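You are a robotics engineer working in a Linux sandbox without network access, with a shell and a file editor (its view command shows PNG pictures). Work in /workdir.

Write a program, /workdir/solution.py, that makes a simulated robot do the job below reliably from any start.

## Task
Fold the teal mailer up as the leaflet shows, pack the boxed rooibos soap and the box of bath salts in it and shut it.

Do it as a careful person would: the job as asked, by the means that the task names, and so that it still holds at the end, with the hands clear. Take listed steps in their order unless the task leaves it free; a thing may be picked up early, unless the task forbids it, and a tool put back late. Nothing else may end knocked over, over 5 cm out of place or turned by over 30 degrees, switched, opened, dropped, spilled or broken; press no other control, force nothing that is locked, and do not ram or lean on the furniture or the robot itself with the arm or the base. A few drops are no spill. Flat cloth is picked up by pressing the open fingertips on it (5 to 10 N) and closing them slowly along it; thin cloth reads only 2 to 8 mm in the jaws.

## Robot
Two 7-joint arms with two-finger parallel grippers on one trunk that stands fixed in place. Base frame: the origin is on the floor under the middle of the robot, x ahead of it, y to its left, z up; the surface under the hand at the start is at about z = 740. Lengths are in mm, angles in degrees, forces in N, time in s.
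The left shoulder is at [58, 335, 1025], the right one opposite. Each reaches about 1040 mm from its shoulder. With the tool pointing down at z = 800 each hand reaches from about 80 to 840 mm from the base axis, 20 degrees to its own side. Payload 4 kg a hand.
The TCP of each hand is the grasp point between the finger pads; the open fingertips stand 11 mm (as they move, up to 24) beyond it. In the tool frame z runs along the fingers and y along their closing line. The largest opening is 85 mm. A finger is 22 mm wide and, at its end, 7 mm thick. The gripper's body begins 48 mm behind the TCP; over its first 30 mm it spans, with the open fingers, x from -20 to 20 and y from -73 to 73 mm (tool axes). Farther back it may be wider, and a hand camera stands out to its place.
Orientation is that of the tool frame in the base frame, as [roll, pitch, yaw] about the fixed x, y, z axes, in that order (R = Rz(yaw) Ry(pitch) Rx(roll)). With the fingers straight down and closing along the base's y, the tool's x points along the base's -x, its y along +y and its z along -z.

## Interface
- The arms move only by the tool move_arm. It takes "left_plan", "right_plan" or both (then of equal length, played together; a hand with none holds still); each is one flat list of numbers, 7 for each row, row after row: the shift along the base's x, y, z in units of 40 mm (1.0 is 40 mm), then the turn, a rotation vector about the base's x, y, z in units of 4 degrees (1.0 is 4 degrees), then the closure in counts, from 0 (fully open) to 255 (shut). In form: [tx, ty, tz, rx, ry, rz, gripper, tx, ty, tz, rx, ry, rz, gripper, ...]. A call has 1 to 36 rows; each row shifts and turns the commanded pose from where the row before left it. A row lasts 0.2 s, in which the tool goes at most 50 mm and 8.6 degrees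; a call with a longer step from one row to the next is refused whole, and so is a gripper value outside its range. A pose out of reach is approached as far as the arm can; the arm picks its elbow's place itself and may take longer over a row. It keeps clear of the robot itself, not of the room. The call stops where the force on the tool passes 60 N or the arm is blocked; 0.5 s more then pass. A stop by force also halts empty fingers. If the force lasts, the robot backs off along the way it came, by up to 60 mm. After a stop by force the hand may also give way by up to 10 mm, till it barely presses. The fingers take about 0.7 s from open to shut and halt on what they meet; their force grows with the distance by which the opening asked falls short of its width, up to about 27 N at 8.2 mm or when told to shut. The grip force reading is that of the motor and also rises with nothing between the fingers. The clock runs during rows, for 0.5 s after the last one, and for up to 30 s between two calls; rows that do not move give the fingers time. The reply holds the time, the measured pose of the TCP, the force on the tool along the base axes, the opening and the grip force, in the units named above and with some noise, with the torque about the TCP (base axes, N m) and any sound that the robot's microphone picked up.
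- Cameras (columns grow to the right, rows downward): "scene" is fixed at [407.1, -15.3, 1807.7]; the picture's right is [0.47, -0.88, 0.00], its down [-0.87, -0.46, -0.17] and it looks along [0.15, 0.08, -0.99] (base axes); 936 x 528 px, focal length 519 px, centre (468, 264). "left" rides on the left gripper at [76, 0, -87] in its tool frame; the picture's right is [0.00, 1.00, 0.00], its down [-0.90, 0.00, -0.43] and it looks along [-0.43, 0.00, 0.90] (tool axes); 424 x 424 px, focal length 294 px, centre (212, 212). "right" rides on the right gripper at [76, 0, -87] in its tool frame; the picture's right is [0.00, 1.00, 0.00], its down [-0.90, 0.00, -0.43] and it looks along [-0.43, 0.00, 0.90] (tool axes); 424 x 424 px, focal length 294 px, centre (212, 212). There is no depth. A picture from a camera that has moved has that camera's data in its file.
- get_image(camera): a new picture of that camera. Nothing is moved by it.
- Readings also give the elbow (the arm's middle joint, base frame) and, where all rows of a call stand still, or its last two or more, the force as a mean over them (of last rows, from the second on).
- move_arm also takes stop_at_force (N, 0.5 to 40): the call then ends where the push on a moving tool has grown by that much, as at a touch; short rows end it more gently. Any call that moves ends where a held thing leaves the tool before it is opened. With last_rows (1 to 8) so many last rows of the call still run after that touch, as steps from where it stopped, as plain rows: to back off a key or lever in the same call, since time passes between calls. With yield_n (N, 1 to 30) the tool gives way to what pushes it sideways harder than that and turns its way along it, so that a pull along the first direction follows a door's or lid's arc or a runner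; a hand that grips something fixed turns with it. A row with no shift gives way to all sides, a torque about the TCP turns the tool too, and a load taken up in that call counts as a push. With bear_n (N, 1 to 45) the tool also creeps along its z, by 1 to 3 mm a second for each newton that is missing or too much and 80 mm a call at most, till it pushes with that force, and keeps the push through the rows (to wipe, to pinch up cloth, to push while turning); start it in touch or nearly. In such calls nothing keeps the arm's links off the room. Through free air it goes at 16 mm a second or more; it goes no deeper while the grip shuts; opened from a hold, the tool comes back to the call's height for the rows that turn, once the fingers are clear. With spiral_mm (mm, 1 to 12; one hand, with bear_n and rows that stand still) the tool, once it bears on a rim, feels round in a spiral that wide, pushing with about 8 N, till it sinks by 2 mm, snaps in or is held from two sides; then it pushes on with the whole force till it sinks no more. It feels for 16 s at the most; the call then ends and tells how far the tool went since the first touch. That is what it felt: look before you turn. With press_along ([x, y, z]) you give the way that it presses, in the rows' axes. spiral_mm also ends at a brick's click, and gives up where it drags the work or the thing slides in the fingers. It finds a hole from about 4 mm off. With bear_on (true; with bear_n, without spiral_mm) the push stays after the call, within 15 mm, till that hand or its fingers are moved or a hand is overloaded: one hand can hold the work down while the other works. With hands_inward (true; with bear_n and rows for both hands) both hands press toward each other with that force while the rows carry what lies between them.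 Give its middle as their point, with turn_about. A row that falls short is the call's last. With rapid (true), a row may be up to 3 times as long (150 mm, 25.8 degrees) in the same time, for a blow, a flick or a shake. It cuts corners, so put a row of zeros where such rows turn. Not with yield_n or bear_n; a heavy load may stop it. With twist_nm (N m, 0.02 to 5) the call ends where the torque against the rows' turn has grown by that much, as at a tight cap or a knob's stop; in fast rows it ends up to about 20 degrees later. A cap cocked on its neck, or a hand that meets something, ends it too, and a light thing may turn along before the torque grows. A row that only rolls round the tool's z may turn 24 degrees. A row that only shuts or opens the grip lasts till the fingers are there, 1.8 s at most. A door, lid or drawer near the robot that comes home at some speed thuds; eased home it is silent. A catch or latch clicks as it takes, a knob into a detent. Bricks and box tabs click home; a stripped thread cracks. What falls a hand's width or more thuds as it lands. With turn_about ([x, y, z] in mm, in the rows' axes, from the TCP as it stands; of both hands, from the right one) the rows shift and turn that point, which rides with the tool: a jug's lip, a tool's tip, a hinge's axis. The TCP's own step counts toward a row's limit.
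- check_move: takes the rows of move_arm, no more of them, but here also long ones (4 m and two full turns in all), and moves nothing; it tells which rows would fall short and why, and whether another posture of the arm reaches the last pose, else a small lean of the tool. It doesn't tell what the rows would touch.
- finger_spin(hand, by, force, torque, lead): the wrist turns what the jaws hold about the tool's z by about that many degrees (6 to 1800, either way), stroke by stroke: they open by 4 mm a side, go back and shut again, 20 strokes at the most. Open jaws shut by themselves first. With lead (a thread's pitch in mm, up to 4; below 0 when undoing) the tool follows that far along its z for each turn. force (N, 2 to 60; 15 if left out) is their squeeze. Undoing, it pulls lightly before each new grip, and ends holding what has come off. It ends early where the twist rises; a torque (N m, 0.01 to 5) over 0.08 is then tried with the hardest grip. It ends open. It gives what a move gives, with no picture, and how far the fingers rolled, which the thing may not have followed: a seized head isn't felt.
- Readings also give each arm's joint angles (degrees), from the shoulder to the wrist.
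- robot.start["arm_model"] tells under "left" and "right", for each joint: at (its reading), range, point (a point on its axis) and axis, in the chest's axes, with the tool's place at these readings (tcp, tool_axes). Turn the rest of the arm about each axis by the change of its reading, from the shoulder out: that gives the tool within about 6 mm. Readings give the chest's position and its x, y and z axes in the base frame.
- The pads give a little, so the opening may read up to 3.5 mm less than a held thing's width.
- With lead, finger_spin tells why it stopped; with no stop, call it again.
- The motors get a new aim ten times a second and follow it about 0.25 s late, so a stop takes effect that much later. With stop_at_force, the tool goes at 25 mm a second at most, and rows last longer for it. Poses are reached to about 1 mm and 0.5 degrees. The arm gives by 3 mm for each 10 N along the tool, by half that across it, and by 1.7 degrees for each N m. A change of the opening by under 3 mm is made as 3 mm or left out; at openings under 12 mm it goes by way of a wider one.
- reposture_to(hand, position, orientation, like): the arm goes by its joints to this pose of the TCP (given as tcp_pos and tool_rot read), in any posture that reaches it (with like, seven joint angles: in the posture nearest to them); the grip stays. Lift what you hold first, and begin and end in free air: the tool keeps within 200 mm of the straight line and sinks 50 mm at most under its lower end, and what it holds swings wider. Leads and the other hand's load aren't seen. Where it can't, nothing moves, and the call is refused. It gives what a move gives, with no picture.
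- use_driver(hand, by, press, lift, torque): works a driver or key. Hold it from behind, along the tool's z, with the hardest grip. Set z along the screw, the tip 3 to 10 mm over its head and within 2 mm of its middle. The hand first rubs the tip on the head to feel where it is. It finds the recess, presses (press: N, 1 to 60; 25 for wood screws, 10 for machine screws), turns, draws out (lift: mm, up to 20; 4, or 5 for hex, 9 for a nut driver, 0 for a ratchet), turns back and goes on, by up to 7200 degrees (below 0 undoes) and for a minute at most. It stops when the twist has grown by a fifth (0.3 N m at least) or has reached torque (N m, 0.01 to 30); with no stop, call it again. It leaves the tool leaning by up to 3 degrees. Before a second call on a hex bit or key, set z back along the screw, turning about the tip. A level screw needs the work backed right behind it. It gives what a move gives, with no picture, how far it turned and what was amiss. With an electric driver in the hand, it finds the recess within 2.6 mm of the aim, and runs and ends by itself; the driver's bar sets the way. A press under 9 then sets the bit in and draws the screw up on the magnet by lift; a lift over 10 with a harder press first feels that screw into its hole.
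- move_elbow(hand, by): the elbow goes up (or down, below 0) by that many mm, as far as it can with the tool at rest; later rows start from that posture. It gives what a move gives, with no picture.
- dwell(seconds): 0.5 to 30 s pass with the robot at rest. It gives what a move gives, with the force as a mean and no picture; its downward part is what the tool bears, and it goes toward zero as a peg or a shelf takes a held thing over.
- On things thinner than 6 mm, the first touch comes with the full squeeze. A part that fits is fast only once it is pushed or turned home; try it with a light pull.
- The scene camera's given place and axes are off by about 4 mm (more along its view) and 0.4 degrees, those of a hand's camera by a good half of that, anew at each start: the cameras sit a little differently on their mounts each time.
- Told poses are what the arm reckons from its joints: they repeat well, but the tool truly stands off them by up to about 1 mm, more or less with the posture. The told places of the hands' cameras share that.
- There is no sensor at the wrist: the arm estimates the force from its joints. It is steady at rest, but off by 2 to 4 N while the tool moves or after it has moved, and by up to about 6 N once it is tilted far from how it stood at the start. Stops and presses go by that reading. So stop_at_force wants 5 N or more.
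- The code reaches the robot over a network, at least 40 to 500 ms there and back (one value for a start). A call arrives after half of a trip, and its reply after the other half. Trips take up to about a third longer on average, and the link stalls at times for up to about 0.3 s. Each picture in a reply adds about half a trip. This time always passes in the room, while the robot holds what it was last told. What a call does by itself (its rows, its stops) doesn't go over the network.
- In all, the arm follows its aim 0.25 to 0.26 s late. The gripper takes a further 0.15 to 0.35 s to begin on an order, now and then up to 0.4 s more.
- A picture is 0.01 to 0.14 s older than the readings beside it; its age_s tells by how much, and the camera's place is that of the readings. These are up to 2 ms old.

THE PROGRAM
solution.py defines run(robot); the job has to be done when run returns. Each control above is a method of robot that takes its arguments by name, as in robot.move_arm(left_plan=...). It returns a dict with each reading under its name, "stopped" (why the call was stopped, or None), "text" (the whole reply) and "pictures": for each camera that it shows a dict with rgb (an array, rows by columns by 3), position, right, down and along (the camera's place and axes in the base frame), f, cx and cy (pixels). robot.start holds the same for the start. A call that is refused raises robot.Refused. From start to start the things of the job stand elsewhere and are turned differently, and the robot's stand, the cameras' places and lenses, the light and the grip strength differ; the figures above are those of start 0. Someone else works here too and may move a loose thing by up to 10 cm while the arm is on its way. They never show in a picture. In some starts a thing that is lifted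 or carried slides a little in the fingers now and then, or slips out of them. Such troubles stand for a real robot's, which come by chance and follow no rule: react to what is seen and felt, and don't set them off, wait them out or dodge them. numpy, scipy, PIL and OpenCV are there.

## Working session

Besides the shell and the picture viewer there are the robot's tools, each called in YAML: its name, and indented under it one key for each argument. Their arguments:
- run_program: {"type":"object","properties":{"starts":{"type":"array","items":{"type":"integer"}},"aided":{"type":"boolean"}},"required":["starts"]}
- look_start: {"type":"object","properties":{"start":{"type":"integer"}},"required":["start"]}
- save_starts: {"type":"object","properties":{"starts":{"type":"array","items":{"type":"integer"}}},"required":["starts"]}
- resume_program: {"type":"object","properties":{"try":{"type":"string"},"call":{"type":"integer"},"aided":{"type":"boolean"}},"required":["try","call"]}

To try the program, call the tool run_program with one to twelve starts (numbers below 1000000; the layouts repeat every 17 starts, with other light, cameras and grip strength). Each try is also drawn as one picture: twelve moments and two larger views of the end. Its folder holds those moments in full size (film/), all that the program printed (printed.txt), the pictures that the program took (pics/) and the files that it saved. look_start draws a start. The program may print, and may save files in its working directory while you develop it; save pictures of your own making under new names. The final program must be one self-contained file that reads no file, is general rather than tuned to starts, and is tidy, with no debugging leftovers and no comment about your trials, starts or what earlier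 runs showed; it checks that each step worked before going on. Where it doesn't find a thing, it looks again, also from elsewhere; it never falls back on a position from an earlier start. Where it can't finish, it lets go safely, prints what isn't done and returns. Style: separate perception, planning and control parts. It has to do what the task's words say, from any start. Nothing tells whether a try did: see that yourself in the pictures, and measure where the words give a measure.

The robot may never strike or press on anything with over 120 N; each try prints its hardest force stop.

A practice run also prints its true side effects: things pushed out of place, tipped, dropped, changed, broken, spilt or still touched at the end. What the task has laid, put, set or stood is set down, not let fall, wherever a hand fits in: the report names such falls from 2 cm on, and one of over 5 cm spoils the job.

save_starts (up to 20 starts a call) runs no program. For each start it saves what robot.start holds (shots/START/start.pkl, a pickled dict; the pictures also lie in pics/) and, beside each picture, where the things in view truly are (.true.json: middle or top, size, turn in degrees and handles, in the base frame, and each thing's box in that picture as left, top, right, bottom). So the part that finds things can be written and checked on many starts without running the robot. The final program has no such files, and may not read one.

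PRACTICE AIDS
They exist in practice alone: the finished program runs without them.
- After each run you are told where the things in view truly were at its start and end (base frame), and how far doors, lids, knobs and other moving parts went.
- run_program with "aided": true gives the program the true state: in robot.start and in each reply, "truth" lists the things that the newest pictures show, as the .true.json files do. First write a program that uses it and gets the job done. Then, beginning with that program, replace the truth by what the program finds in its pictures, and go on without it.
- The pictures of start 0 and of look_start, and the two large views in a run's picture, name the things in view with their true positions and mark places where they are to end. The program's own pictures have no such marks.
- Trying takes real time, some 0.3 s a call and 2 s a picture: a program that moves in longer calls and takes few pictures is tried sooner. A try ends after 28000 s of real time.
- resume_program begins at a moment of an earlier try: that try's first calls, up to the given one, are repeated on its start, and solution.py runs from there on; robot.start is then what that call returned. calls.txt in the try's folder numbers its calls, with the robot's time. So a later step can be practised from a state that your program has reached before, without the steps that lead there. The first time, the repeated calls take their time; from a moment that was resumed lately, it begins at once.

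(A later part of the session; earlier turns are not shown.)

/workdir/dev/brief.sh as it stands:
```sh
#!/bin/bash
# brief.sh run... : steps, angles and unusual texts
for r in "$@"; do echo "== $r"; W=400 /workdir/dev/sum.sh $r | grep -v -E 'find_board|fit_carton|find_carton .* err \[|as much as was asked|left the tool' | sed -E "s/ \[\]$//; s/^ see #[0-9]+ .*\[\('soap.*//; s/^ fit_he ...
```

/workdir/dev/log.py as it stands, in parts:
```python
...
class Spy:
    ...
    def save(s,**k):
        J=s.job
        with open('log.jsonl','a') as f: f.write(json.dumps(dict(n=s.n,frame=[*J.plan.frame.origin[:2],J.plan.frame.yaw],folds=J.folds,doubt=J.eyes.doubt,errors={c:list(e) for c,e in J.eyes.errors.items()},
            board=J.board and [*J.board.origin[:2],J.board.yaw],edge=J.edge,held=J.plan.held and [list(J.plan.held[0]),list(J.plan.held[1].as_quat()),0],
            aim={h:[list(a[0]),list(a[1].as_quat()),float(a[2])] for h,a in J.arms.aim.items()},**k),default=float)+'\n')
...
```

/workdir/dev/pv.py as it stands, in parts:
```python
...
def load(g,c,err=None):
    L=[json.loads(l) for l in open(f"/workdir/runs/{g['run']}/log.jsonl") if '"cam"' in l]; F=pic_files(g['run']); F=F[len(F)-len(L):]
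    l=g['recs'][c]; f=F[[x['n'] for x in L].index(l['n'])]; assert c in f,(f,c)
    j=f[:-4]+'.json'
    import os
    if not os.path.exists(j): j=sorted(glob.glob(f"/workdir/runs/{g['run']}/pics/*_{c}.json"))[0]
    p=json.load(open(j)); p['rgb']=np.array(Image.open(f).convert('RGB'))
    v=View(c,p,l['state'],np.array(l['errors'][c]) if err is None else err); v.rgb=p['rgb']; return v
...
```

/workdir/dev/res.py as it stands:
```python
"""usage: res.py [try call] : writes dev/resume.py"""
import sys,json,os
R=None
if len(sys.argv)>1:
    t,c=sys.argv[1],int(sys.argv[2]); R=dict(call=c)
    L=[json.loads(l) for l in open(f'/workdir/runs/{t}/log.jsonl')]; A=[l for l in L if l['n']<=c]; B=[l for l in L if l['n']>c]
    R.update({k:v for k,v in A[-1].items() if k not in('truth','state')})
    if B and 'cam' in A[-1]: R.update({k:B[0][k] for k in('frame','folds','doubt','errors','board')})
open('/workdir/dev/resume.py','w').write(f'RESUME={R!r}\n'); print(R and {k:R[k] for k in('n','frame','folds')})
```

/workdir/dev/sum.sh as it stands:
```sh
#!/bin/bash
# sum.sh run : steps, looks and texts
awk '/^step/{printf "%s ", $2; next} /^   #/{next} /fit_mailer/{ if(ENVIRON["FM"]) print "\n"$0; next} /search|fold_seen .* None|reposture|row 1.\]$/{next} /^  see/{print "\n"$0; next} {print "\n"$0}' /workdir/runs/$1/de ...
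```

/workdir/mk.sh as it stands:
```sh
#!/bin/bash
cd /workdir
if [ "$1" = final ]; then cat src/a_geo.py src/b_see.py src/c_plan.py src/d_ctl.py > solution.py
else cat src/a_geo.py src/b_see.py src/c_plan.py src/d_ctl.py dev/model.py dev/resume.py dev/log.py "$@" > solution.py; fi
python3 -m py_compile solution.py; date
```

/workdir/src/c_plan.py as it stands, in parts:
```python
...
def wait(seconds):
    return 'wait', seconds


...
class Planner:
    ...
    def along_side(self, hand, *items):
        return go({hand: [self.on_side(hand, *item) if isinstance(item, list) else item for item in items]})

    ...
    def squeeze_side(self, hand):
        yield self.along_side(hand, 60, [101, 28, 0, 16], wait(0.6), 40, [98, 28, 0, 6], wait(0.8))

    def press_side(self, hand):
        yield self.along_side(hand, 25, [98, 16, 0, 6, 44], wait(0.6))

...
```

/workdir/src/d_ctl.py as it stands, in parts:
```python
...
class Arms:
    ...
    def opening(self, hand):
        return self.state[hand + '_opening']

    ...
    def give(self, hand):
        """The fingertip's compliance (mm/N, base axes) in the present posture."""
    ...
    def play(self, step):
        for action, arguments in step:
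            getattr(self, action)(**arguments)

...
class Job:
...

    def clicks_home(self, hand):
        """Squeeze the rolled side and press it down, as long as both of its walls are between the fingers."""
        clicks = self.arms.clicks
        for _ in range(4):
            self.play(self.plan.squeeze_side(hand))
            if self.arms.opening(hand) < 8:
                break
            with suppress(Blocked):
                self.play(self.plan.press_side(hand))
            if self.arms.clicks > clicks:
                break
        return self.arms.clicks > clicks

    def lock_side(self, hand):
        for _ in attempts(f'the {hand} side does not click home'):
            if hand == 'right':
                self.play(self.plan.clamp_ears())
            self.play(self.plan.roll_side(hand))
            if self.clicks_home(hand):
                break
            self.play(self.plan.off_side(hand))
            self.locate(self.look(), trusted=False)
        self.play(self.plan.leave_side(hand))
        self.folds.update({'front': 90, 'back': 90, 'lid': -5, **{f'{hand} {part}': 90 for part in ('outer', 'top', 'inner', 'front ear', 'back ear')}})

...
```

```bash
cd /workdir && python3 - <<'E'
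p='src/d_ctl.py'; s=open(p).read()
old=s[s.index("    def clicks_home(self, hand):"):s.index("    def lock_side(self, hand):")]
new='''    def clicks_home(self, hand):
        """Squeeze the rolled side and, with both of its walls between the fingers, bear on it till its creases give."""
        clicks = self.arms.clicks
        for _ in range(3):
            self.play(self.plan.squeeze_side(hand))
            if self.arms.opening(hand) < 8:
                break
            with suppress(Blocked):
                for seconds in 0.6, 1.4, 2, 3, 5:
                    if self.arms.clicks < clicks + 2:
                        self.play(self.plan.press_side(hand, seconds))
            if self.arms.clicks > clicks:
                break
        return self.arms.clicks > clicks

'''
s=s.replace(old,new)
open(p,'w').write(s)
p='src/c_plan.py'; s=open(p).read()
s=s.replace('''    def press_side(self, hand):
        yield self.along_side(hand, 25, [98, 16, 0, 6, 44], wait(0.6))''','''    def press_side(self, hand, seconds):
        yield self.along_side(hand, 25, [98, 16, 0, 6, 44], wait(seconds))''')
open(p,'w').write(s)
E
grep -E '#[0-9]+ t=' runs/080_start181/dev.txt | awk '{print}' | sed -E 's/ +/ /g' | cut -c1-110 | grep ' l ' | head -30; grep -h heard runs/07[2-9]*/dev.txt runs/080*/dev.txt | sed -E 's/TXT [0-9]+//' | sort | uniq -c
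```

```text
 #1 t=4.5 l [-168.7 -75.4 109.7] e [-0.2 -0.3 -0.3] F [-0. -0.8 -0.5] w 0.0 [-18 43 -20 79 16 61 124]
 #5 t=7.2 l [-168.7 -75.4 -0.5] e [-0.2 -0.4 1. ] F [-0. -0.4 1.6] w 0.0 [-17 52 -18 85 19 46 121]
 #6 t=12.0 l [ -36.3 -193.7 -0.2] e [-1.4 -0.9 0.8] F [-2.5 -1.8 3.2] w 0.0 [-10 36 -5 122 9 22 87]
 #7 t=13.4 l [-167.9 -74.9 109.2] e [ 0.6 0.1 -0.8] F [ 0.2 0.5 -0.3] w 0.0 [-16 21 -11 118 6 42 92]
 #11 t=18.2 l [-59.8 24.6 93.9] e [ 0.4 -0.2 -0.7] F [-0.4 -0.6 -0.8] w 0.0 [ 27 49 62 102 -64 81 -32]
 #12 t=20.4 l [-59.7 24.9 94.2] e [ 0.3 -0. -0.5] F [-0.7 -1.6 -0.1] w 0.0 [ 4 36 20 102 -43 59 -48]
 #13 t=22.6 l [14.9 25.2 6.6] e [ 1.1 4.4 17.5] F [-2.3 -2.9 33.3] w 0.0 [ 8 45 13 106 -55 44 -43]
 #14 t=25.1 l [14.7 25.2 6.4] e [-0.2 14.5 21.2] F [-1.1 11.2 35.9] w 0.0 [ 7 44 12 108 -57 41 -40]
 #16 t=33.0 l [15. 23. 6.8] e [ 2. 5.2 17.6] F [ 0.1 -0.4 33. ] w 0.0 [ 7 45 12 107 -55 43 -42]
 #17 t=40.2 l [-118.6 10.3 102.5] e [ 1.4 0.3 -1.2] F [ 0.3 -0.5 -1.2] w 0.0 [ 1 34 23 102 -38 59 -48]
 #23 t=45.7 l [-129.3 10.3 110.9] e [ 0.7 0.2 -1.1] F [ 0.4 -0.5 -1. ] w 0.0 [-46 47 -63 100 37 58 126]
 #24 t=47.9 l [-128.5 10.1 111.1] e [ 1.4 0. -0.9] F [ 0.3 -0.5 -1. ] w 0.0 [-25 33 -24 101 4 49 157]
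 #25 t=50.6 l [-28.2 313.6 1.2] e [1.7 0.5 1.2] F [ 0.3 -1.9 2.8] w 0.0 [ 4 72 -12 36 14 65 142]
 #26 t=53.0 l [-28.1 304.4 1.3] e [1.2 4.8 3.2] F [0.5 9.5 1.2] w 0.0 [ 4 69 -12 42 15 60 141]
 #27 t=58.0 l [-28.9 313.2 4.3] e [ 1.1 0.2 -0.7] F [ 0.6 -0.7 -1.4] w 0.0 [ 4 71 -13 36 15 65 142]
 #28 t=63.5 l [-28.1 110.9 140.1] e [ 1.9 -0.7 -0.3] F [ 0.3 1.4 -0.2] w 0.0 [ 2 34 -15 88 13 50 134]
 #29 t=68.3 l [-27.1 136.6 3. ] e [ 3. -0.4 0.8] F [ 0.3 -0.5 2. ] w 0.0 [ 15 66 33 56 -41 83 15]
 #30 t=71.9 l [-28.1 143.3 3.4] e [ 1.9 -0.8 -0.5] F [ 0. -0.4 0.3] w 0.0 [ 14 67 33 54 -41 84 14]
 #31 t=74.3 l [-27.8 71.2 47.8] e [ 2.1 1.7 -0. ] F [ 0.3 5.2 -0.5] w 0.0 [ 16 62 34 61 -38 92 14]
 #32 t=75.8 l [-27.7 32.1 32.8] e [2.3 2.5 4.5] F [0.5 4.3 6.9] w 0.0 [ 17 63 34 65 -38 93 16]
 #33 t=82.8 l [-183.3 124. 31.2] e [ 1.6 -1. -0.8] F [-0.2 -0.2 -1.3] w 0.0 [-14 67 27 60 -55 91 32]
 #36 t=87.7 l [-66.6 36.5 25.4] e [ 0.7 -0.2 -1. ] F [-0.8 -1.8 -0.9] w 0.0 [-10 59 22 94 -64 79 44]
 #37 t=93.2 l [-183.2 24.9 23.1] e [ 1.8 -0.1 -0.3] F [-0.8 -0.8 0. ] w 0.0 [-21 63 25 83 -57 88 46]
 #38 t=97.5 l [-67.2 -35. 22.9] e [ 0.1 -0.7 -1.1] F [-0.4 0.9 -0.6] w 0.0 [-12 56 23 108 -63 75 55]
 #39 t=102.3 l [-184.4 -25.7 22.8] e [ 0.6 -0.7 -0.7] F [-0.1 0.5 -1.7] w 0.0 [-22 60 26 93 -55 85 53]
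 #42 t=109.0 l [-28.4 -5. 93.1] e [ 1.6 -1. -0.3] F [ 0.2 0.3 -0.2] w 0.0 [ 34 40 55 109 -56 66 -42]
 #43 t=109.8 l [-28.7 -4.6 92.2] e [ 1.3 -0.6 -1.2] F [ 0. -0.6 -0.4] w 0.0 [ 34 41 55 109 -56 66 -42]
 #44 t=111.5 l [-28.9 -4.5 92.2] e [ 1.1 -0.5 -1.2] F [ 0.3 -0.2 -1.7] w 0.0 [ 18 33 27 108 -42 53 -54]
 #45 t=113.1 l [-28.6 -4.4 5.3] e [ 1.6 4.1 17. ] F [ 0.3 -1.7 36.2] w 0.0 [ 12 42 20 112 -53 41 -42]
 #53 t=138.8 l [-28.6 -4.2 5.1] e [-4. 5.3 16.1] F [-6.8 -0.7 34.4] w 0.0 [ 13 42 20 112 -53 40 -43]
      1    ['heard: click, click', 'stopped in row 10 (right hand): the held thing left the tool; the commanded pose is now the measured one']
     20    ['heard: click, click']
```

```bash
cd /workdir && python3 dev/res.py; ./mk.sh; cp -r src old/src_084
```

```text
None
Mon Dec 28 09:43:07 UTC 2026
```

run_program:
  starts: [184,185,186,121]
  aided: true

```text
start 184: the program ran to its end; ended at 467 s after 177 calls; force stops 0; side effects: none; picture: runs/084_start184/film.png
truly, at the start (base frame, mm): teal mailer middle [593.0, 162.0, 741.0], turned -116.0 degrees; boxed rooibos soap middle [484.0, -239.0, 757.0], turned -84.0 degrees; teal mailer inside top [596.0, 161.0, 743.0], turned -116.0 degrees; box of bath salts middle [576.0, -229.0, 757.0], turned -84.0 degrees; teal mailer front wall middle [511.0, 202.0, 741.0], turned to 0.0 degrees (shut 90.0, open 0.0); toiletries board middle [530.0, -234.0, 744.0], turned -84.0 degrees; teal mailer right front ear middle [460.0, 92.0, 741.0], turned to -0.0 degrees (shut 90.0, open 0.0); teal mailer left front ear middle [565.0, 310.0, 741.0], turned to -0.0 degrees (shut 90.0, open 0.0); teal mailer right outer wall middle [536.0, 45.0, 741.0], turned to -0.0 degrees (shut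 90.0, open 0.0); teal mailer left outer wall middle [649.0, 280.0, 741.0], turned to -0.0 degrees (shut 90.0, open 0.0); teal mailer right wall top middle [521.0, 14.0, 741.0], turned to 0.0 degrees (shut 90.0, open 0.0); teal mailer back wall middle [674.0, 123.0, 741.0], turned to -0.0 degrees (shut 90.0, open 0.0); teal mailer right inner wall middle [506.0, -17.0, 741.0], turned to 0.0 degrees (shut 90.0, open 0.0); teal mailer left wall top middle [664.0, 311.0, 741.0], turned to 0.0 degrees (shut 90.0, open 0.0); teal mailer right back ear middle [620.0, 15.0, 741.0], turned to 0.0 degrees (shut 90.0, open 0.0); teal mailer left back ear middle [726.0, 233.0, 741.0], turned to 0.0 degrees (shut 90.0, open 0.0)
truly, at the end (base frame, mm): teal mailer middle [549.0, 133.0, 741.0], turned -90.0 degrees; teal mailer right wall top middle [550.0, 38.0, 805.0], turned to 87.8 degrees (shut 90.0, open 0.0); teal mailer right outer wall middle [550.0, 35.0, 773.0], turned to 89.6 degrees (shut 90.0, open 0.0); teal mailer left wall top middle [549.0, 228.0, 804.0], turned to 90.8 degrees (shut 90.0, open 0.0); teal mailer right inner wall middle [550.0, 42.0, 774.0], turned to 91.5 degrees (shut 90.0, open 0.0); teal mailer right lid wing middle [549.0, 47.0, 781.0], turned to 92.1 degrees (shut 90.0, open 0.0); teal mailer left outer wall middle [549.0, 232.0, 773.0], turned to 89.6 degrees (shut 90.0, open 0.0); teal mailer left inner wall middle [549.0, 224.0, 773.0], turned to 88.6 degrees (shut 90.0, open 0.0); teal mailer back wall middle [608.0, 133.0, 773.0], turned to 91.1 degrees (shut 90.0, open 0.0); teal mailer lid middle [550.0, 133.0, 804.0], turned to 89.2 degrees (shut 90.0, open 0.0); toiletries board middle [530.0, -234.0, 744.0], turned -84.0 degrees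; teal mailer tuck flap middle [493.0, 133.0, 776.0], turned to 90.5 degrees (shut 90.0, open 0.0); teal mailer front wall middle [490.0, 133.0, 773.0], turned to 89.2 degrees (shut 90.0, open 0.0); mailer leaflet middle [1029.0, 156.0, 873.0], turned -90.0 degrees
truly, parts that move: teal mailer front wall turns from 90 (shut) to 0 (open) degrees: 0 at the start, 0 to 136.9 on the way, 89.2 at the end; teal mailer right front ear turns from 90 (shut) to 0 (open) degrees: -0 at the start, -3.5 to 146.3 on the way, 89.5 at the end; teal mailer left front ear turns from 90 (shut) to 0 (open) degrees: -0 at the start, -3.5 to 145.4 on the way, 89.5 at the end; teal mailer right outer wall turns from 90 (shut) to 0 (open) degrees: -0 at the start, -0.1 to 90.5 on the way, 89.6 at the end; teal mailer left outer wall turns from 90 (shut) to 0 (open) degrees: -0 at the start, -0.5 to 90.5 on the way, 89.6 at the end; teal mailer right wall top turns from 90 (shut) to 0 (open) degrees: 0 at the start, -1.5 to 90.2 on the way, 87.8 at the end; teal mailer back wall turns from 90 (shut) to 0 (open) degrees: -0 at the start, -0 to 135.1 on the way, 91.1 at the end; teal mailer right inner wall turns from 90 (shut) to 0 (open) degrees: 0 at the start, 0 to 131.8 on the way, 91.5 at the end
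The mailer is folded, packed and shut.

start 185: the program ran to its end; ended at 446 s after 175 calls; force stops 0; side effects: none; picture: runs/084_start185/film.png
truly, at the start (base frame, mm): teal mailer middle [412.0, 223.0, 741.0], turned -84.0 degrees; boxed rooibos soap middle [459.0, -238.0, 757.0], turned -21.0 degrees; teal mailer inside top [416.0, 223.0, 743.0], turned -84.0 degrees; box of bath salts middle [492.0, -152.0, 757.0], turned -21.0 degrees; toiletries board middle [475.0, -195.0, 744.0], turned -21.0 degrees; teal mailer right inner wall middle [432.0, 25.0, 741.0], turned to 0.0 degrees (shut 90.0, open 0.0); teal mailer left back ear middle [489.0, 353.0, 741.0], turned to 0.0 degrees (shut 90.0, open 0.0); teal mailer left outer wall middle [399.0, 352.0, 741.0], turned to -0.0 degrees (shut 90.0, open 0.0); teal mailer left wall top middle [396.0, 387.0, 741.0], turned to 0.0 degrees (shut 90.0, open 0.0); teal mailer back wall middle [502.0, 232.0, 741.0], turned to -0.0 degrees (shut 90.0, open 0.0); teal mailer right wall top middle [428.0, 59.0, 741.0], turned to 0.0 degrees (shut 90.0, open 0.0); teal mailer left inner wall middle [392.0, 421.0, 741.0], turned to 0.0 degrees (shut 90.0, open 0.0); teal mailer left front ear middle [311.0, 335.0, 741.0], turned to -0.0 degrees (shut 90.0, open 0.0); teal mailer left lid wing middle [580.0, 351.0, 741.0], turned to 0.0 degrees (shut 90.0, open 0.0); teal mailer front wall middle [322.0, 214.0, 741.0], turned to 0.0 degrees (shut 90.0, open 0.0); teal mailer lid middle [591.0, 241.0, 741.0], turned to -0.0 degrees (shut 90.0, open 0.0)
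truly, at the end (base frame, mm): teal mailer middle [553.0, 129.0, 741.0], turned -92.0 degrees; teal mailer right wall top middle [550.0, 34.0, 805.0], turned to 88.1 degrees (shut 90.0, open 0.0); teal mailer left wall top middle [555.0, 224.0, 805.0], turned to 88.4 degrees (shut 90.0, open 0.0); teal mailer right outer wall middle [550.0, 30.0, 773.0], turned to 89.6 degrees (shut 90.0, open 0.0); teal mailer right lid wing middle [550.0, 42.0, 781.0], turned to 90.9 degrees (shut 90.0, open 0.0); teal mailer left outer wall middle [555.0, 227.0, 773.0], turned to 89.6 degrees (shut 90.0, open 0.0); teal mailer left inner wall middle [555.0, 220.0, 774.0], turned to 91.0 degrees (shut 90.0, open 0.0); teal mailer back wall middle [611.0, 127.0, 773.0], turned to 91.1 degrees (shut 90.0, open 0.0); teal mailer lid middle [553.0, 129.0, 804.0], turned to 89.5 degrees (shut 90.0, open 0.0); toiletries board middle [475.0, -195.0, 744.0], turned -21.0 degrees; teal mailer tuck flap middle [496.0, 130.0, 775.0], turned to 90.2 degrees (shut 90.0, open 0.0); teal mailer front wall middle [493.0, 130.0, 773.0], turned to 89.2 degrees (shut 90.0, open 0.0); mailer leaflet middle [911.0, 159.0, 873.0], turned -93.0 degrees; small orange t-shirt middle [862.0, 596.0, 773.0], its own corners (two of the hem, then the upper outer ends) [[797.0, 590.0, 741.0], [845.0, 593.0, 741.0], [896.0, 496.0, 741.0], [808.0, 669.0, 741.0]], the middle of its top edge [942.0, 583.0, 742.0], 19% lying open
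truly, parts that move: teal mailer right inner wall turns from 90 (shut) to 0 (open) degrees: 0 at the start, 0 to 132.8 on the way, 91.3 at the end; teal mailer left back ear turns from 90 (shut) to 0 (open) degrees: 0 at the start, -1.2 to 150.4 on the way, 89.5 at the end; teal mailer left outer wall turns from 90 (shut) to 0 (open) degrees: -0 at the start, -0.2 to 90.5 on the way, 89.6 at the end; teal mailer left wall top turns from 90 (shut) to 0 (open) degrees: 0 at the start, -1.7 to 88.9 on the way, 88.4 at the end; teal mailer back wall turns from 90 (shut) to 0 (open) degrees: -0 at the start, -0 to 135.1 on the way, 91.1 at the end; teal mailer right wall top turns from 90 (shut) to 0 (open) degrees: 0 at the start, -1.5 to 90.3 on the way, 88.1 at the end; teal mailer left inner wall turns from 90 (shut) to 0 (open) degrees: 0 at the start, 0 to 131.9 on the way, 91 at the end; teal mailer left front ear turns from 90 (shut) to 0 (open) degrees: -0 at the start, -3 to 147.2 on the way, 89.5 at the end
The mailer is folded, packed and shut.

start 186: the program ran to its end; ended at 457 s after 175 calls; force stops 0; side effects: none; picture: runs/084_start186/film.png
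truly, at the start (base frame, mm): teal mailer middle [587.0, 207.0, 741.0], turned -117.0 degrees; boxed rooibos soap middle [707.0, -185.0, 757.0], turned 61.0 degrees; teal mailer inside top [591.0, 205.0, 743.0], turned -117.0 degrees; box of bath salts middle [627.0, -140.0, 757.0], turned 61.0 degrees; teal mailer front wall middle [507.0, 248.0, 741.0], turned to 0.0 degrees (shut 90.0, open 0.0); teal mailer right front ear middle [452.0, 140.0, 741.0], turned to -0.0 degrees (shut 90.0, open 0.0); teal mailer left front ear middle [563.0, 356.0, 741.0], turned to -0.0 degrees (shut 90.0, open 0.0); teal mailer right outer wall middle [528.0, 91.0, 741.0], turned to -0.0 degrees (shut 90.0, open 0.0); teal mailer left outer wall middle [646.0, 323.0, 741.0], turned to -0.0 degrees (shut 90.0, open 0.0); teal mailer right wall top middle [512.0, 60.0, 741.0], turned to 0.0 degrees (shut 90.0, open 0.0); teal mailer left wall top middle [662.0, 354.0, 741.0], turned to 0.0 degrees (shut 90.0, open 0.0); teal mailer back wall middle [668.0, 166.0, 741.0], turned to -0.0 degrees (shut 90.0, open 0.0); teal mailer right inner wall middle [496.0, 30.0, 741.0], turned to 0.0 degrees (shut 90.0, open 0.0); teal mailer left inner wall middle [678.0, 384.0, 741.0], turned to 0.0 degrees (shut 90.0, open 0.0); teal mailer right back ear middle [611.0, 58.0, 741.0], turned to 0.0 degrees (shut 90.0, open 0.0); teal mailer left back ear middle [722.0, 274.0, 741.0], turned to 0.0 degrees (shut 90.0, open 0.0)
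truly, at the end (base frame, mm): teal mailer middle [549.0, 132.0, 741.0], turned -90.0 degrees; toiletries board middle [668.0, -163.0, 744.0], turned 61.0 degrees; teal mailer right wall top middle [549.0, 37.0, 805.0], turned to 89.0 degrees (shut 90.0, open 0.0); teal mailer left wall top middle [549.0, 228.0, 804.0], turned to 92.0 degrees (shut 90.0, open 0.0); teal mailer right outer wall middle [549.0, 34.0, 773.0], turned to 89.6 degrees (shut 90.0, open 0.0); teal mailer right lid wing middle [549.0, 46.0, 782.0], turned to 91.1 degrees (shut 90.0, open 0.0); teal mailer left outer wall middle [549.0, 231.0, 773.0], turned to 89.6 degrees (shut 90.0, open 0.0); teal mailer left inner wall middle [549.0, 224.0, 773.0], turned to 87.4 degrees (shut 90.0, open 0.0); teal mailer back wall middle [608.0, 132.0, 773.0], turned to 91.0 degrees (shut 90.0, open 0.0); teal mailer lid middle [550.0, 132.0, 805.0], turned to 88.3 degrees (shut 90.0, open 0.0); teal mailer tuck flap middle [493.0, 132.0, 778.0], turned to 91.3 degrees (shut 90.0, open 0.0); teal mailer front wall middle [490.0, 132.0, 773.0], turned to 89.4 degrees (shut 90.0, open 0.0)
truly, parts that move: teal mailer front wall turns from 90 (shut) to 0 (open) degrees: 0 at the start, 0 to 137.4 on the way, 89.4 at the end; teal mailer right front ear turns from 90 (shut) to 0 (open) degrees: -0 at the start, -4.3 to 148.2 on the way, 89.5 at the end; teal mailer left front ear turns from 90 (shut) to 0 (open) degrees: -0 at the start, -4.3 to 147.4 on the way, 89.5 at the end; teal mailer right outer wall turns from 90 (shut) to 0 (open) degrees: -0 at the start, -0.1 to 90.5 on the way, 89.6 at the end; teal mailer left outer wall turns from 90 (shut) to 0 (open) degrees: -0 at the start, -0.2 to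 90.5 on the way, 89.6 at the end; teal mailer right wall top turns from 90 (shut) to 0 (open) degrees: 0 at the start, -1.7 to 91.9 on the way, 89 at the end; teal mailer left wall top turns from 90 (shut) to 0 (open) degrees: 0 at the start, -1.5 to 93.5 on the way, 92 at the end; teal mailer back wall turns from 90 (shut) to 0 (open) degrees: -0 at the start, -0 to 135.1 on the way, 91 at the end
The mailer is folded, packed and shut.

start 121: the program ran to its end; ended at 457 s after 174 calls; force stops 0; side effects: none; picture: runs/084_start121/film.png
truly, at the start (base frame, mm): teal mailer middle [593.0, 250.0, 741.0], turned -78.0 degrees; boxed rooibos soap middle [536.0, -71.0, 757.0], turned -121.0 degrees; teal mailer inside top [597.0, 251.0, 743.0], turned -78.0 degrees; box of bath salts middle [615.0, -119.0, 757.0], turned -121.0 degrees; teal mailer front wall middle [505.0, 232.0, 741.0], turned to 0.0 degrees (shut 90.0, open 0.0); teal mailer left front ear middle [482.0, 351.0, 741.0], turned to -0.0 degrees (shut 90.0, open 0.0); teal mailer left outer wall middle [567.0, 377.0, 741.0], turned to -0.0 degrees (shut 90.0, open 0.0); teal mailer left wall top middle [560.0, 412.0, 741.0], turned to 0.0 degrees (shut 90.0, open 0.0); teal mailer right front ear middle [530.0, 113.0, 741.0], turned to -0.0 degrees (shut 90.0, open 0.0); teal mailer left inner wall middle [553.0, 445.0, 741.0], turned to 0.0 degrees (shut 90.0, open 0.0); teal mailer right outer wall middle [620.0, 123.0, 741.0], turned to -0.0 degrees (shut 90.0, open 0.0); teal mailer back wall middle [682.0, 268.0, 741.0], turned to -0.0 degrees (shut 90.0, open 0.0); teal mailer left back ear middle [656.0, 387.0, 741.0], turned to 0.0 degrees (shut 90.0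, open 0.0); teal mailer right wall top middle [627.0, 89.0, 741.0], turned to 0.0 degrees (shut 90.0, open 0.0); teal mailer right back ear middle [705.0, 149.0, 741.0], turned to 0.0 degrees (shut 90.0, open 0.0); teal mailer right inner wall middle [633.0, 55.0, 741.0], turned to 0.0 degrees (shut 90.0, open 0.0)
truly, at the end (base frame, mm): teal mailer middle [558.0, 133.0, 741.0], turned -89.0 degrees; toiletries board middle [576.0, -95.0, 744.0], turned -121.0 degrees; teal mailer right wall top middle [559.0, 38.0, 805.0], turned to 88.2 degrees (shut 90.0, open 0.0); teal mailer right outer wall middle [559.0, 34.0, 773.0], turned to 89.6 degrees (shut 90.0, open 0.0); teal mailer left wall top middle [557.0, 228.0, 805.0], turned to 89.1 degrees (shut 90.0, open 0.0); teal mailer right lid wing middle [559.0, 46.0, 781.0], turned to 91.4 degrees (shut 90.0, open 0.0); teal mailer left outer wall middle [557.0, 231.0, 773.0], turned to 89.6 degrees (shut 90.0, open 0.0); teal mailer left inner wall middle [557.0, 224.0, 774.0], turned to 90.2 degrees (shut 90.0, open 0.0); teal mailer back wall middle [617.0, 133.0, 773.0], turned to 91.0 degrees (shut 90.0, open 0.0); teal mailer lid middle [559.0, 133.0, 804.0], turned to 89.1 degrees (shut 90.0, open 0.0); teal mailer tuck flap middle [502.0, 132.0, 776.0], turned to 90.5 degrees (shut 90.0, open 0.0); teal mailer front wall middle [499.0, 132.0, 773.0], turned to 89.3 degrees (shut 90.0, open 0.0); mailer leaflet middle [1016.0, 142.0, 873.0], turned -80.0 degrees
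truly, parts that move: teal mailer front wall turns from 90 (shut) to 0 (open) degrees: 0 at the start, 0 to 136.5 on the way, 89.3 at the end; teal mailer left front ear turns from 90 (shut) to 0 (open) degrees: -0 at the start, -3.1 to 148.7 on the way, 89.5 at the end; teal mailer left outer wall turns from 90 (shut) to 0 (open) degrees: -0 at the start, -0.1 to 90.5 on the way, 89.6 at the end; teal mailer left wall top turns from 90 (shut) to 0 (open) degrees: 0 at the start, -1.5 to 91 on the way, 89.1 at the end; teal mailer right front ear turns from 90 (shut) to 0 (open) degrees: -0 at the start, -3.1 to 146.7 on the way, 89.5 at the end; teal mailer left inner wall turns from 90 (shut) to 0 (open) degrees: 0 at the start, 0 to 137.5 on the way, 90.2 at the end; teal mailer right outer wall turns from 90 (shut) to 0 (open) degrees: -0 at the start, -0 to 90.5 on the way, 89.6 at the end; teal mailer back wall turns from 90 (shut) to 0 (open) degrees: -0 at the start, -0 to 135.4 on the way, 91 at the end
The mailer is folded, packed and shut.
```

```bash
cd /workdir && dev/brief.sh $(ls runs | grep ^084)
```

```text
== 084_start121
unwind unwind hover #5 drag #11 front_wall #20 fw=78 #23 fw=78 raise_lid back_wall #36 bw=74 fw=78 ear ear #42 bw=67 fw=73 lbe=85 lfe=84 swap ear ear #52 bw=68 fw=72 lbe=85 lfe=84 rbe=83 rfe=82 crease_side pinch_side raise_side #62 bw=68 fw=72 lbe=85 lfe=84 rbe=83 rfe=82 riw=40 row=42 clamp_ears roll_side squeeze_side press_side CLICK leave_side slide #77 bw=91 fw=91 lbe=84 lfe=83 lid=-5 pinch_front leave_front hold crease_side pinch_side raise_side #94 bw=90 fw=88 lbe=86 lfe=84 liw=42 low=42 lid=-6 row=90 roll_side squeeze_side press_side CLICK leave_side clear_hands look_down over_carton feel_down grasp held [-2.9 -0.1 0.7] 0.93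 [-2.1, -0.1, -1.8] bring over_mailer held [-2. -1.1 -0.3] 1.00 [-2.2, 0.4, -1.2] lower back_out leave_mailer look_down over_carton feel_down grasp held [-0.9 0.4 2.5] 0.75 [-1.8, 0.2, -0.8] bring over_mailer held [-2.1 -0.4 0.8] 1.00 [-2.1, -0.1, -0.6] lower back_out leave_mailer pinch_front leave_front turn_to_tuck pinch_tuck bend_tuck wing pinch_tuck pass_tuck wing shut_lid #174 bw=91 fw=89 liw=90 low=90 lwt=89 lid=89 rlw=91 row=90 rwt=88 tf=90 The mailer is folded, packed and shut. 
== 084_start184
unwind unwind hover #4 drag #10 front_wall #19 fw=78 #22 fw=78 raise_lid back_wall #35 bw=74 fw=78 ear ear #41 bw=67 fw=73 lbe=84 lfe=83 swap ear ear #51 bw=66 fw=73 lbe=84 lfe=83 rbe=84 rfe=82 crease_side pinch_side raise_side #61 bw=66 fw=73 lbe=84 lfe=83 rbe=84 rfe=82 riw=40 row=42 clamp_ears roll_side squeeze_side press_side CLICK leave_side slide #78 bw=90 fw=88 lbe=83 lfe=81 lid=-6 pinch_front leave_front hold crease_side pinch_side raise_side #96 bw=90 fw=88 lbe=86 lfe=84 liw=41 low=42 lid=-6 row=90 rwt=88 roll_side squeeze_side press_side CLICK leave_side clear_hands look_down over_carton feel_down grasp held [-2. 1. -0.1] 1.00 [-1.3, -0.1, -0.7] bring over_mailer held [0.3 -1. -2.1] 0.92 [-0.9, 0.4, -0.6] lower back_out leave_mailer look_down over_carton feel_down grasp held [-0.8 -0.9 0. ] 1.00 [-2.1, 0.2, -0.3] bring over_mailer held [-1.6 0.9 -0.3] 1.00 [-1.4, -0.6, -0.3] lower back_out leave_mailer pinch_front leave_front turn_to_tuck pinch_tuck bend_tuck wing pinch_tuck pass_tuck wing shut_lid #177 bw=91 fw=89 liw=89 low=90 lwt=91 lid=89 riw=92 rlw=92 row=90 rwt=88 tf=90 The mailer is folded, packed and shut. 
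== 084_start185
unwind unwind hover #4 drag #10 front_wall #19 fw=78 #22 fw=78 raise_lid back_wall #35 bw=74 fw=78 ear ear #41 bw=68 fw=71 lbe=84 lfe=84 swap ear ear #51 bw=66 fw=72 lbe=84 lfe=84 rbe=82 rfe=83 crease_side pinch_side raise_side #61 bw=66 fw=72 lbe=84 lfe=84 rbe=82 rfe=83 riw=39 row=42 clamp_ears roll_side squeeze_side press_side press_side CLICK leave_side slide #77 bw=91 fw=90 lbe=84 lfe=84 lid=-6 pinch_front leave_front hold crease_side pinch_side raise_side #94 bw=90 fw=88 lbe=86 lfe=84 liw=39 low=43 lid=-6 row=90 roll_side squeeze_side press_side CLICK leave_side clear_hands look_down over_carton feel_down grasp held [-1.8 -0.8 4.4] 0.74 [-0.2, -0.1, -1.5] bring over_mailer held [-0.2 -0.9 5. ] 0.76 [-0.4, -0.3, -0.9] lower back_out leave_mailer look_down over_carton feel_down grasp held [-3.8 -1.8 6.2] 0.71 [-5.1, 0.7, -0.8] bring over_mailer held [-4.7 0.6 5.6] 0.70 [-4.1, -0.1, -0.5] lower back_out leave_mailer pinch_front leave_front turn_to_tuck pinch_tuck bend_tuck wing pinch_tuck pass_tuck wing shut_lid #175 bw=91 fw=89 liw=91 low=90 lwt=88 lid=90 rlw=91 row=90 rwt=88 tf=90 The mailer is folded, packed and shut. 
== 084_start186
unwind unwind hover #5 drag #11 front_wall #20 fw=78 #23 fw=78 raise_lid back_wall #36 bw=73 fw=78 ear ear #42 bw=66 fw=73 lbe=84 lfe=83 swap ear ear #52 bw=66 fw=73 lbe=84 lfe=83 rbe=85 rfe=85 crease_side pinch_side raise_side #62 bw=66 fw=73 lbe=84 lfe=83 rbe=85 rfe=85 riw=38 row=44 clamp_ears roll_side squeeze_side press_side CLICK leave_side slide #77 bw=90 fw=91 lbe=84 lfe=82 lid=-6 pinch_front leave_front hold crease_side pinch_side raise_side #94 bw=90 fw=89 lbe=85 lfe=84 liw=42 low=42 lid=-6 row=90 roll_side squeeze_side press_side CLICK leave_side clear_hands look_down over_carton feel_down grasp held [-0.2 0.3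 -0. ] 1.00 [-1.3, -0.2, 1.4] bring over_mailer held [-0.8 1.4 0.3] 1.00 [-0.5, 1. , 1.7] lower back_out leave_mailer look_down over_carton feel_down grasp held [-2.3 -0.8 1.8] 1.00 [-3., -0., -0.] bring over_mailer held [-2.5 -1.5 -1.8] 1.00 [-2.7, 0.8, 0.3] lower back_out leave_mailer pinch_front leave_front turn_to_tuck pinch_tuck bend_tuck wing pinch_tuck pass_tuck wing shut_lid #175 bw=91 fw=89 liw=87 low=90 lwt=92 lid=88 rlw=91 row=90 rwt=89 tf=91 The mailer is folded, packed and shut. 
```

View /workdir/runs/084_start186/film.png

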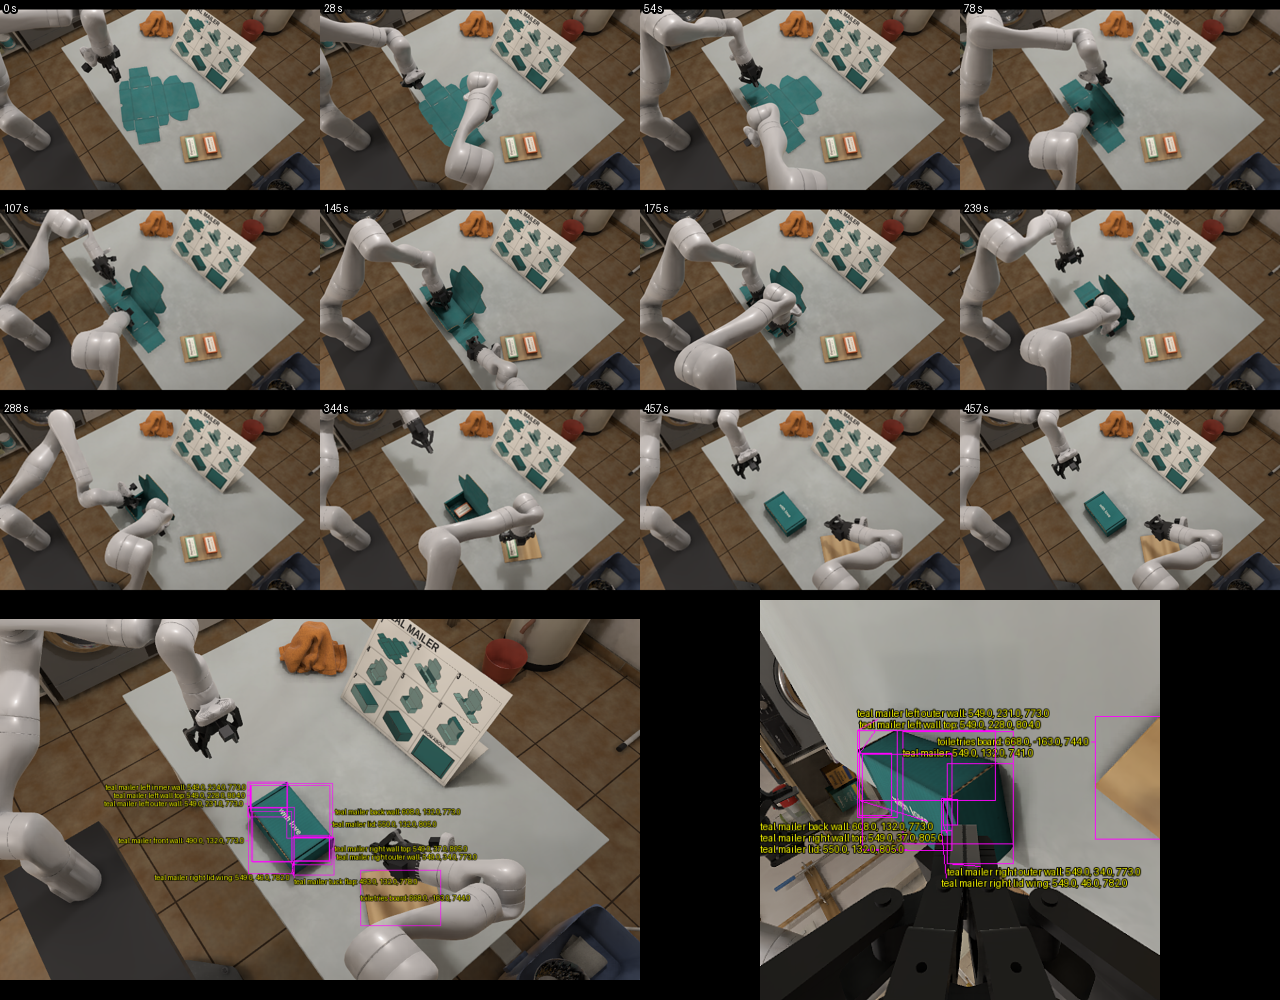

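```bash
cd /workdir && find . -iname '*leaf*' | head; ls; ls dev; cat NOTES* 2>/dev/null | head -40
```

```text
./tmp/leaf_a.png
__pycache__
dev
mk.sh
old
pics
runs
shots
solution.py
src
start0
tmp
brief.sh
ctl.py
dbg.py
e1.py
e2.py
e3.py
e4.py
e5.py
e6.py
e7.py
e8.py
e9.py
edge2.py
fake.py
joints.sh
kin.py
lib.py
log.py
model.py
mont.py
old_steps1.py
old_steps2.py
pv.py
rect.py
res.py
resume.py
show.sh
steps.py
sum.sh
x1.py
x2.py
x3.py
x4.py
x5.py
x6.py
x7.py
x8.py
x9.py
```

View /workdir/tmp/leaf_a.png

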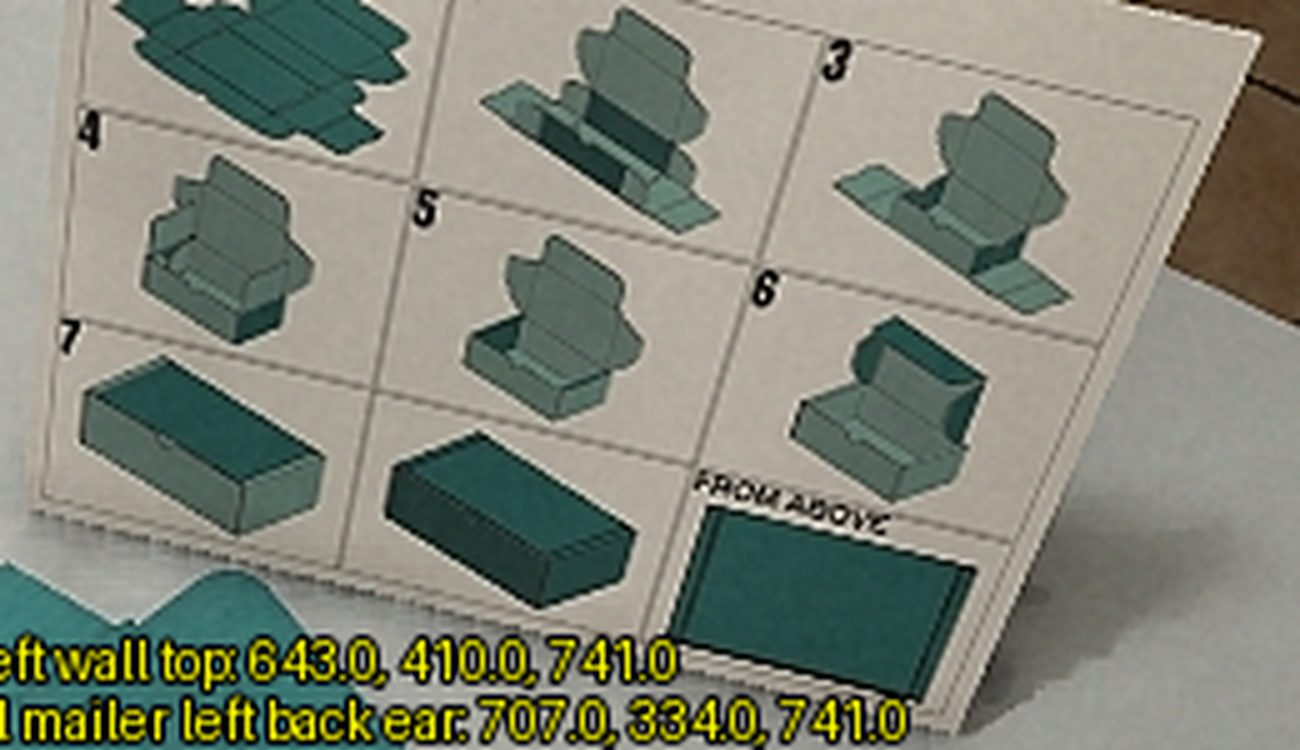

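```bash
cd /workdir && grep -l lift_empty runs/*/dev.txt; echo; for r in $(ls runs | grep -E '^0(7[2-5]|8[04])'); do echo $r $(grep -c 'step hover' runs/$r/dev.txt) $(grep -c 'step look_down' runs/$r/dev.txt) $(grep -c 'step over_carton' runs/$r/dev.txt) $(grep -c 'step grasp' runs/$r/dev.txt) $(grep -c 'step pinch_front' runs/$r/dev.txt) $(grep -c 'step over_mailer' runs/$r/dev.txt); done; grep -n -A14 'step leave_mailer' runs/080_start183/dev.txt | head -30 | cut -c1-220
```

```text
runs/062_start103/dev.txt
runs/063_start178/dev.txt

072_start177 0 0 0 0 0 0
073_start170 1 2 2 2 2 2
073_start171 1 2 2 2 2 2
073_start173 1 2 2 2 2 2
073_start175 1 2 2 2 2 2
074_start175 0 0 0 0 0 0
075_start180 1 2 2 2 2 2
075_start181 1 2 2 2 2 2
075_start182 1 2 2 2 2 2
075_start183 1 3 2 2 2 2
080_start181 1 2 2 2 2 2
080_start183 1 3 2 2 2 2
084_start121 1 2 2 2 2 2
084_start184 1 2 2 2 2 2
084_start185 1 2 2 2 2 2
084_start186 1 2 2 2 2 2
213:step leave_mailer #119
214-   #120 t=307.5 r [199.6 -25.6 110.2] e [-0.3 -0.6  0.1] F [1.7 0.4 0.1] w 85.1 [ -2  57 -63  81  51  73 116]
215-   reposture
216-   #121 t=308.4 l [-300.4   20.   199.9] e [-0.1 -0.1 -0.2] F [-1.2 -1.2  3.2] w 0.0 [-51  58 -40  61 -13  89 -67]
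217-   reposture
218-   #122 t=309.2 r [199.8 -25.3 108.9] e [-0.2 -0.3 -1.2] F [-1.7 -1.   1. ] w 85.1 [ -1  56 -61  81  50  72 116]
219-step look_down #122
220-   #123 t=310.8 r [294.1 -75.4 199.5] e [-0.  -0.4 -0.6] F [ 0.3 -0.2  0.7] w 85.1 [-18  43 -70  92  42  75 122]
221-  see #124 liw=87 low=90 lwt=92 rbe=90 rfe=90 riw=92 row=90 rwt=88 [('soap', array([-27.8,   5.5,  12. ]), 90, 0), ('salts', array([247.2, -74.4,  17. ]), 91, 0)]
222-   search 0.35 0.1s
223-   find_carton salts None err None 0.1s
224-step look_down #124
225-   #125 t=312.3 r [146.8 -37.5 198.6] e [-0.3  0.  -1.5] F [-1.1 -1.1  1.6] w 85.1 [  7  52 -63  69  45  84 116]
226-  see #126 bw=89 fw=89 lid=-5 rbe=90 rfe=90 riw=92 row=90 rwt=88 [('soap', array([-27.8,   5.5,  12. ]), 90, 0), ('salts', array([247.2, -74.4,  17. ]), 91, 0)]
227-   search 0.89 0.1s
--
257:step leave_mailer #140
258-   #141 t=335.9 r [199.  -25.6 109.1] e [-1.1 -0.6 -1. ] F [-1.4 -0.2 -0.4] w 85.1 [  0  56 -60  81  49  72 117]
259-   reposture
260-   #142 t=336.7 l [-300.6   20.1  200. ] e [-0.2 -0.1  0. ] F [-0.4 -1.5  1.2] w 0.0 [-51  58 -40  61 -13  89 -67]
261-   reposture
262-   #143 t=338.2 r [200.4 -24.8 110.4] e [0.3 0.2 0.3] F [ 1.4 -0.6  0. ] w 85.1 [  0  55 -59  81  48  71 118]
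263-  see #146 bw=89 fw=89 lid=-5 rbe=90 rfe=90 riw=92 row=90 rwt=88 [('soap', array([-32.8,   5.5,  12. ]), 89, 0), ('salts', array([33.2,  0.6, 12. ]), 90, 0)]
264-   fit_mailer ['s', 'l', 'r'] was [ 2.1 -0.1] 0.3 now [-0.5  4.2] -0.0 share 0.94 moved [-2.6  4.3] -0.3 0.9s
265-step pinch_front #146
266-   #147 t=343.5 r [ 99.9 -45.4  99.7] e [-0.2 -0.4 -0.4] F [0.7 0.7 0.7] w 44.6 [ 61  50  51  82 -51  67 -19]
267-   #148 t=345.7 r [100.2 -45.  100.1] e [ 0.2 -0.  -0. ] F [-0.2 -0.3  0.2] w 44.6 [ 38  42   8  81 -18  53 -41]
268-  TXT 148 ['right hand out of reach, approached as far as the arm can: row 1']
269-   #149 t=351.2 r [ 14.  -58.9  31.3] e [-0.   0.1 -0.5] F [ 1.6 -0.   0.5] w 2.6 [ 48  50  17  82 -41  45 -98]
270-step leave_front #149
```

```bash
cd /workdir && ls runs/080_start183/pics | sed -n 1,200p | tr '\n' ' '; grep -n -E '^ *12[3-6]' runs/080_start183/calls.txt | cut -c1-150; python3 - <<'E'
import json,glob
for r in sorted(glob.glob('runs/0[6-8]*')):
    try: L=[json.loads(l) for l in open(r+'/log.jsonl')]
    except: continue
    last={}; ev=[]
    for l in L:
        for t in l.get('truth') or []:
            n=t['name']
            if n in('boxed rooibos soap','box of bath salts','toiletries board'):
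                c=t['centre']
                if n in last and abs(c[2]-last[n][2])<12 and c[2]<760 and last[n][2]<760 and c[1]<30 and max(abs(c[0]-last[n][0]),abs(c[1]-last[n][1]))>8: ev.append((l['n'],n,last[n],c))
                last[n]=c
    if ev: print(r,ev)
E
```

```text
000_left.json 000_left.png 000_right.json 000_right.png 000_scene.json 000_scene.png 002_scene.json 002_scene.png 003_left.json 003_left.png 004_right.json 004_right.png 009_scene.json 009_scene.png 010_left.json 010_left.png 011_right.json 011_right.png 022_scene.json 022_scene.png 023_right.json 023_right.png 024_scene.json 024_scene.png 025_left.json 025_left.png 026_right.json 026_right.png 044_scene.json 044_scene.png 045_left.json 045_left.png 052_scene.json 052_scene.png 053_left.json 053_left.png 065_scene.json 065_scene.png 066_right.json 066_right.png 078_scene.json 078_scene.png 079_right.json 079_right.png 098_scene.json 098_scene.png 099_left.json 099_left.png 100_right.json 100_right.png 119_scene.json 119_scene.png 120_left.json 120_left.png 132_right.json 132_right.png 134_right.json 134_right.png 138_right.json 138_right.png 140_scene.json 140_scene.png 141_left.json 141_left.png 142_right.json 142_right.png 144_right.json 144_right.png 152_right.json 152_right.png 154_right.json 154_right.png 156_right.json 156_right.png 160_right.json 160_right.png 162_scene.json 162_scene.png 163_left.json 163_left.png 164_right.json 164_right.png 166_right.json 166_right.png 172_scene.json 172_scene.png 173_left.json 173_left.png 174_right.json 174_right.png 188_scene.json 188_scene.png 189_left.json 189_left.png 196_scene.json 196_scene.png 197_right.json 197_right.png 206_scene.json 206_scene.png 207_left.json 207_left.png 208_right.json 208_right.png 123:123 310.8 s move_arm
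124:124 310.8 s get_image
125:125 312.3 s move_arm
126:126 312.4 s get_image
runs/062_start103 [(13, 'boxed rooibos soap', [623.0, -222.0, 757.0], [614.0, -211.0, 757.0])]
runs/063_start178 [(132, 'box of bath salts', [574.0, -305.0, 757.0], [558.0, -256.0, 757.0])]
```

```bash
cd /workdir && python3 - <<'E'
from PIL import Image
a=[Image.open(f'runs/080_start183/pics/{n}_right.png') for n in (152,154,156)]
m=Image.new('RGB',(424*3,424))
for i,x in enumerate(a): m.paste(x,(424*i,0))
m.save('tmp/m1.png')
E
```

```text
(no output)
```

View /workdir/tmp/m1.png

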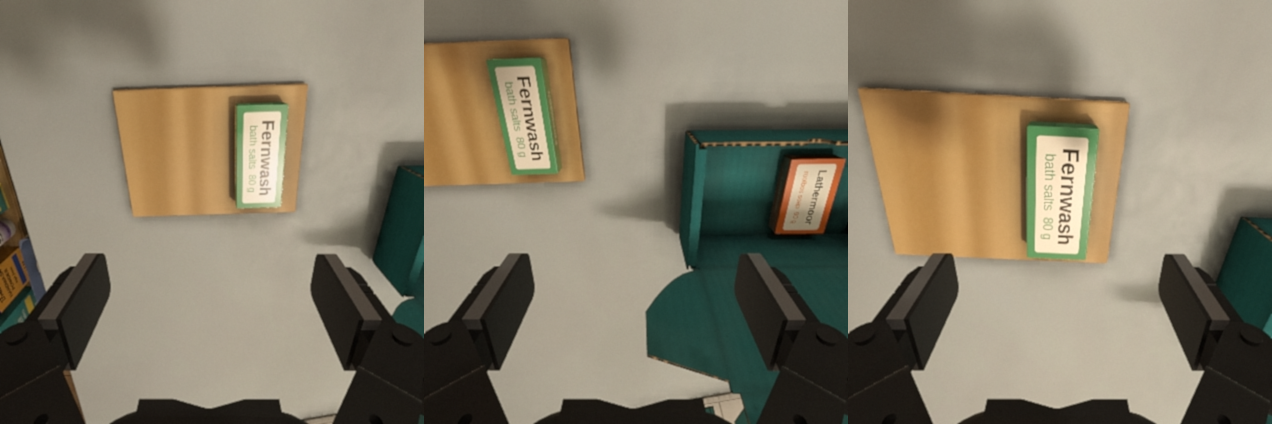

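```bash
cd /workdir && cat > dev/glare.py <<'E'
import json,sys,glob,os
from PIL import Image
src=''.join(open(f'src/{n}.py').read() for n in('a_geo','b_see','c_plan'))
exec(src)
def views_of(run,cam='right'):
    L=[json.loads(l) for l in open(run+'/log.jsonl')]; L=[l for l in L if l.get('cam')]
    P=sorted(p for p in glob.glob(run+'/pics/*.png') if not os.path.basename(p).startswith('000'))
    for l,p in zip(L,P):
        if l['cam']!=cam: continue
        j=json.load(open(p[:-4]+'.json'))
        yield l,p,j
if __name__=='__main__':
    l,p,j=[x for x in views_of('runs/080_start183') if '152' in x[1]][0]; print(j)
E
python3 dev/glare.py
```

```text
{'position': [407.8, -166.0, 1036.7], 'right': [-0.0039, 1.0, 0.0061], 'down': [0.9025, 0.0008, 0.4306], 'along': [0.4306, 0.0072, -0.9025], 'f': 293.5, 'cx': 212.0, 'cy': 212.0, 'age_s': 0.035}
```

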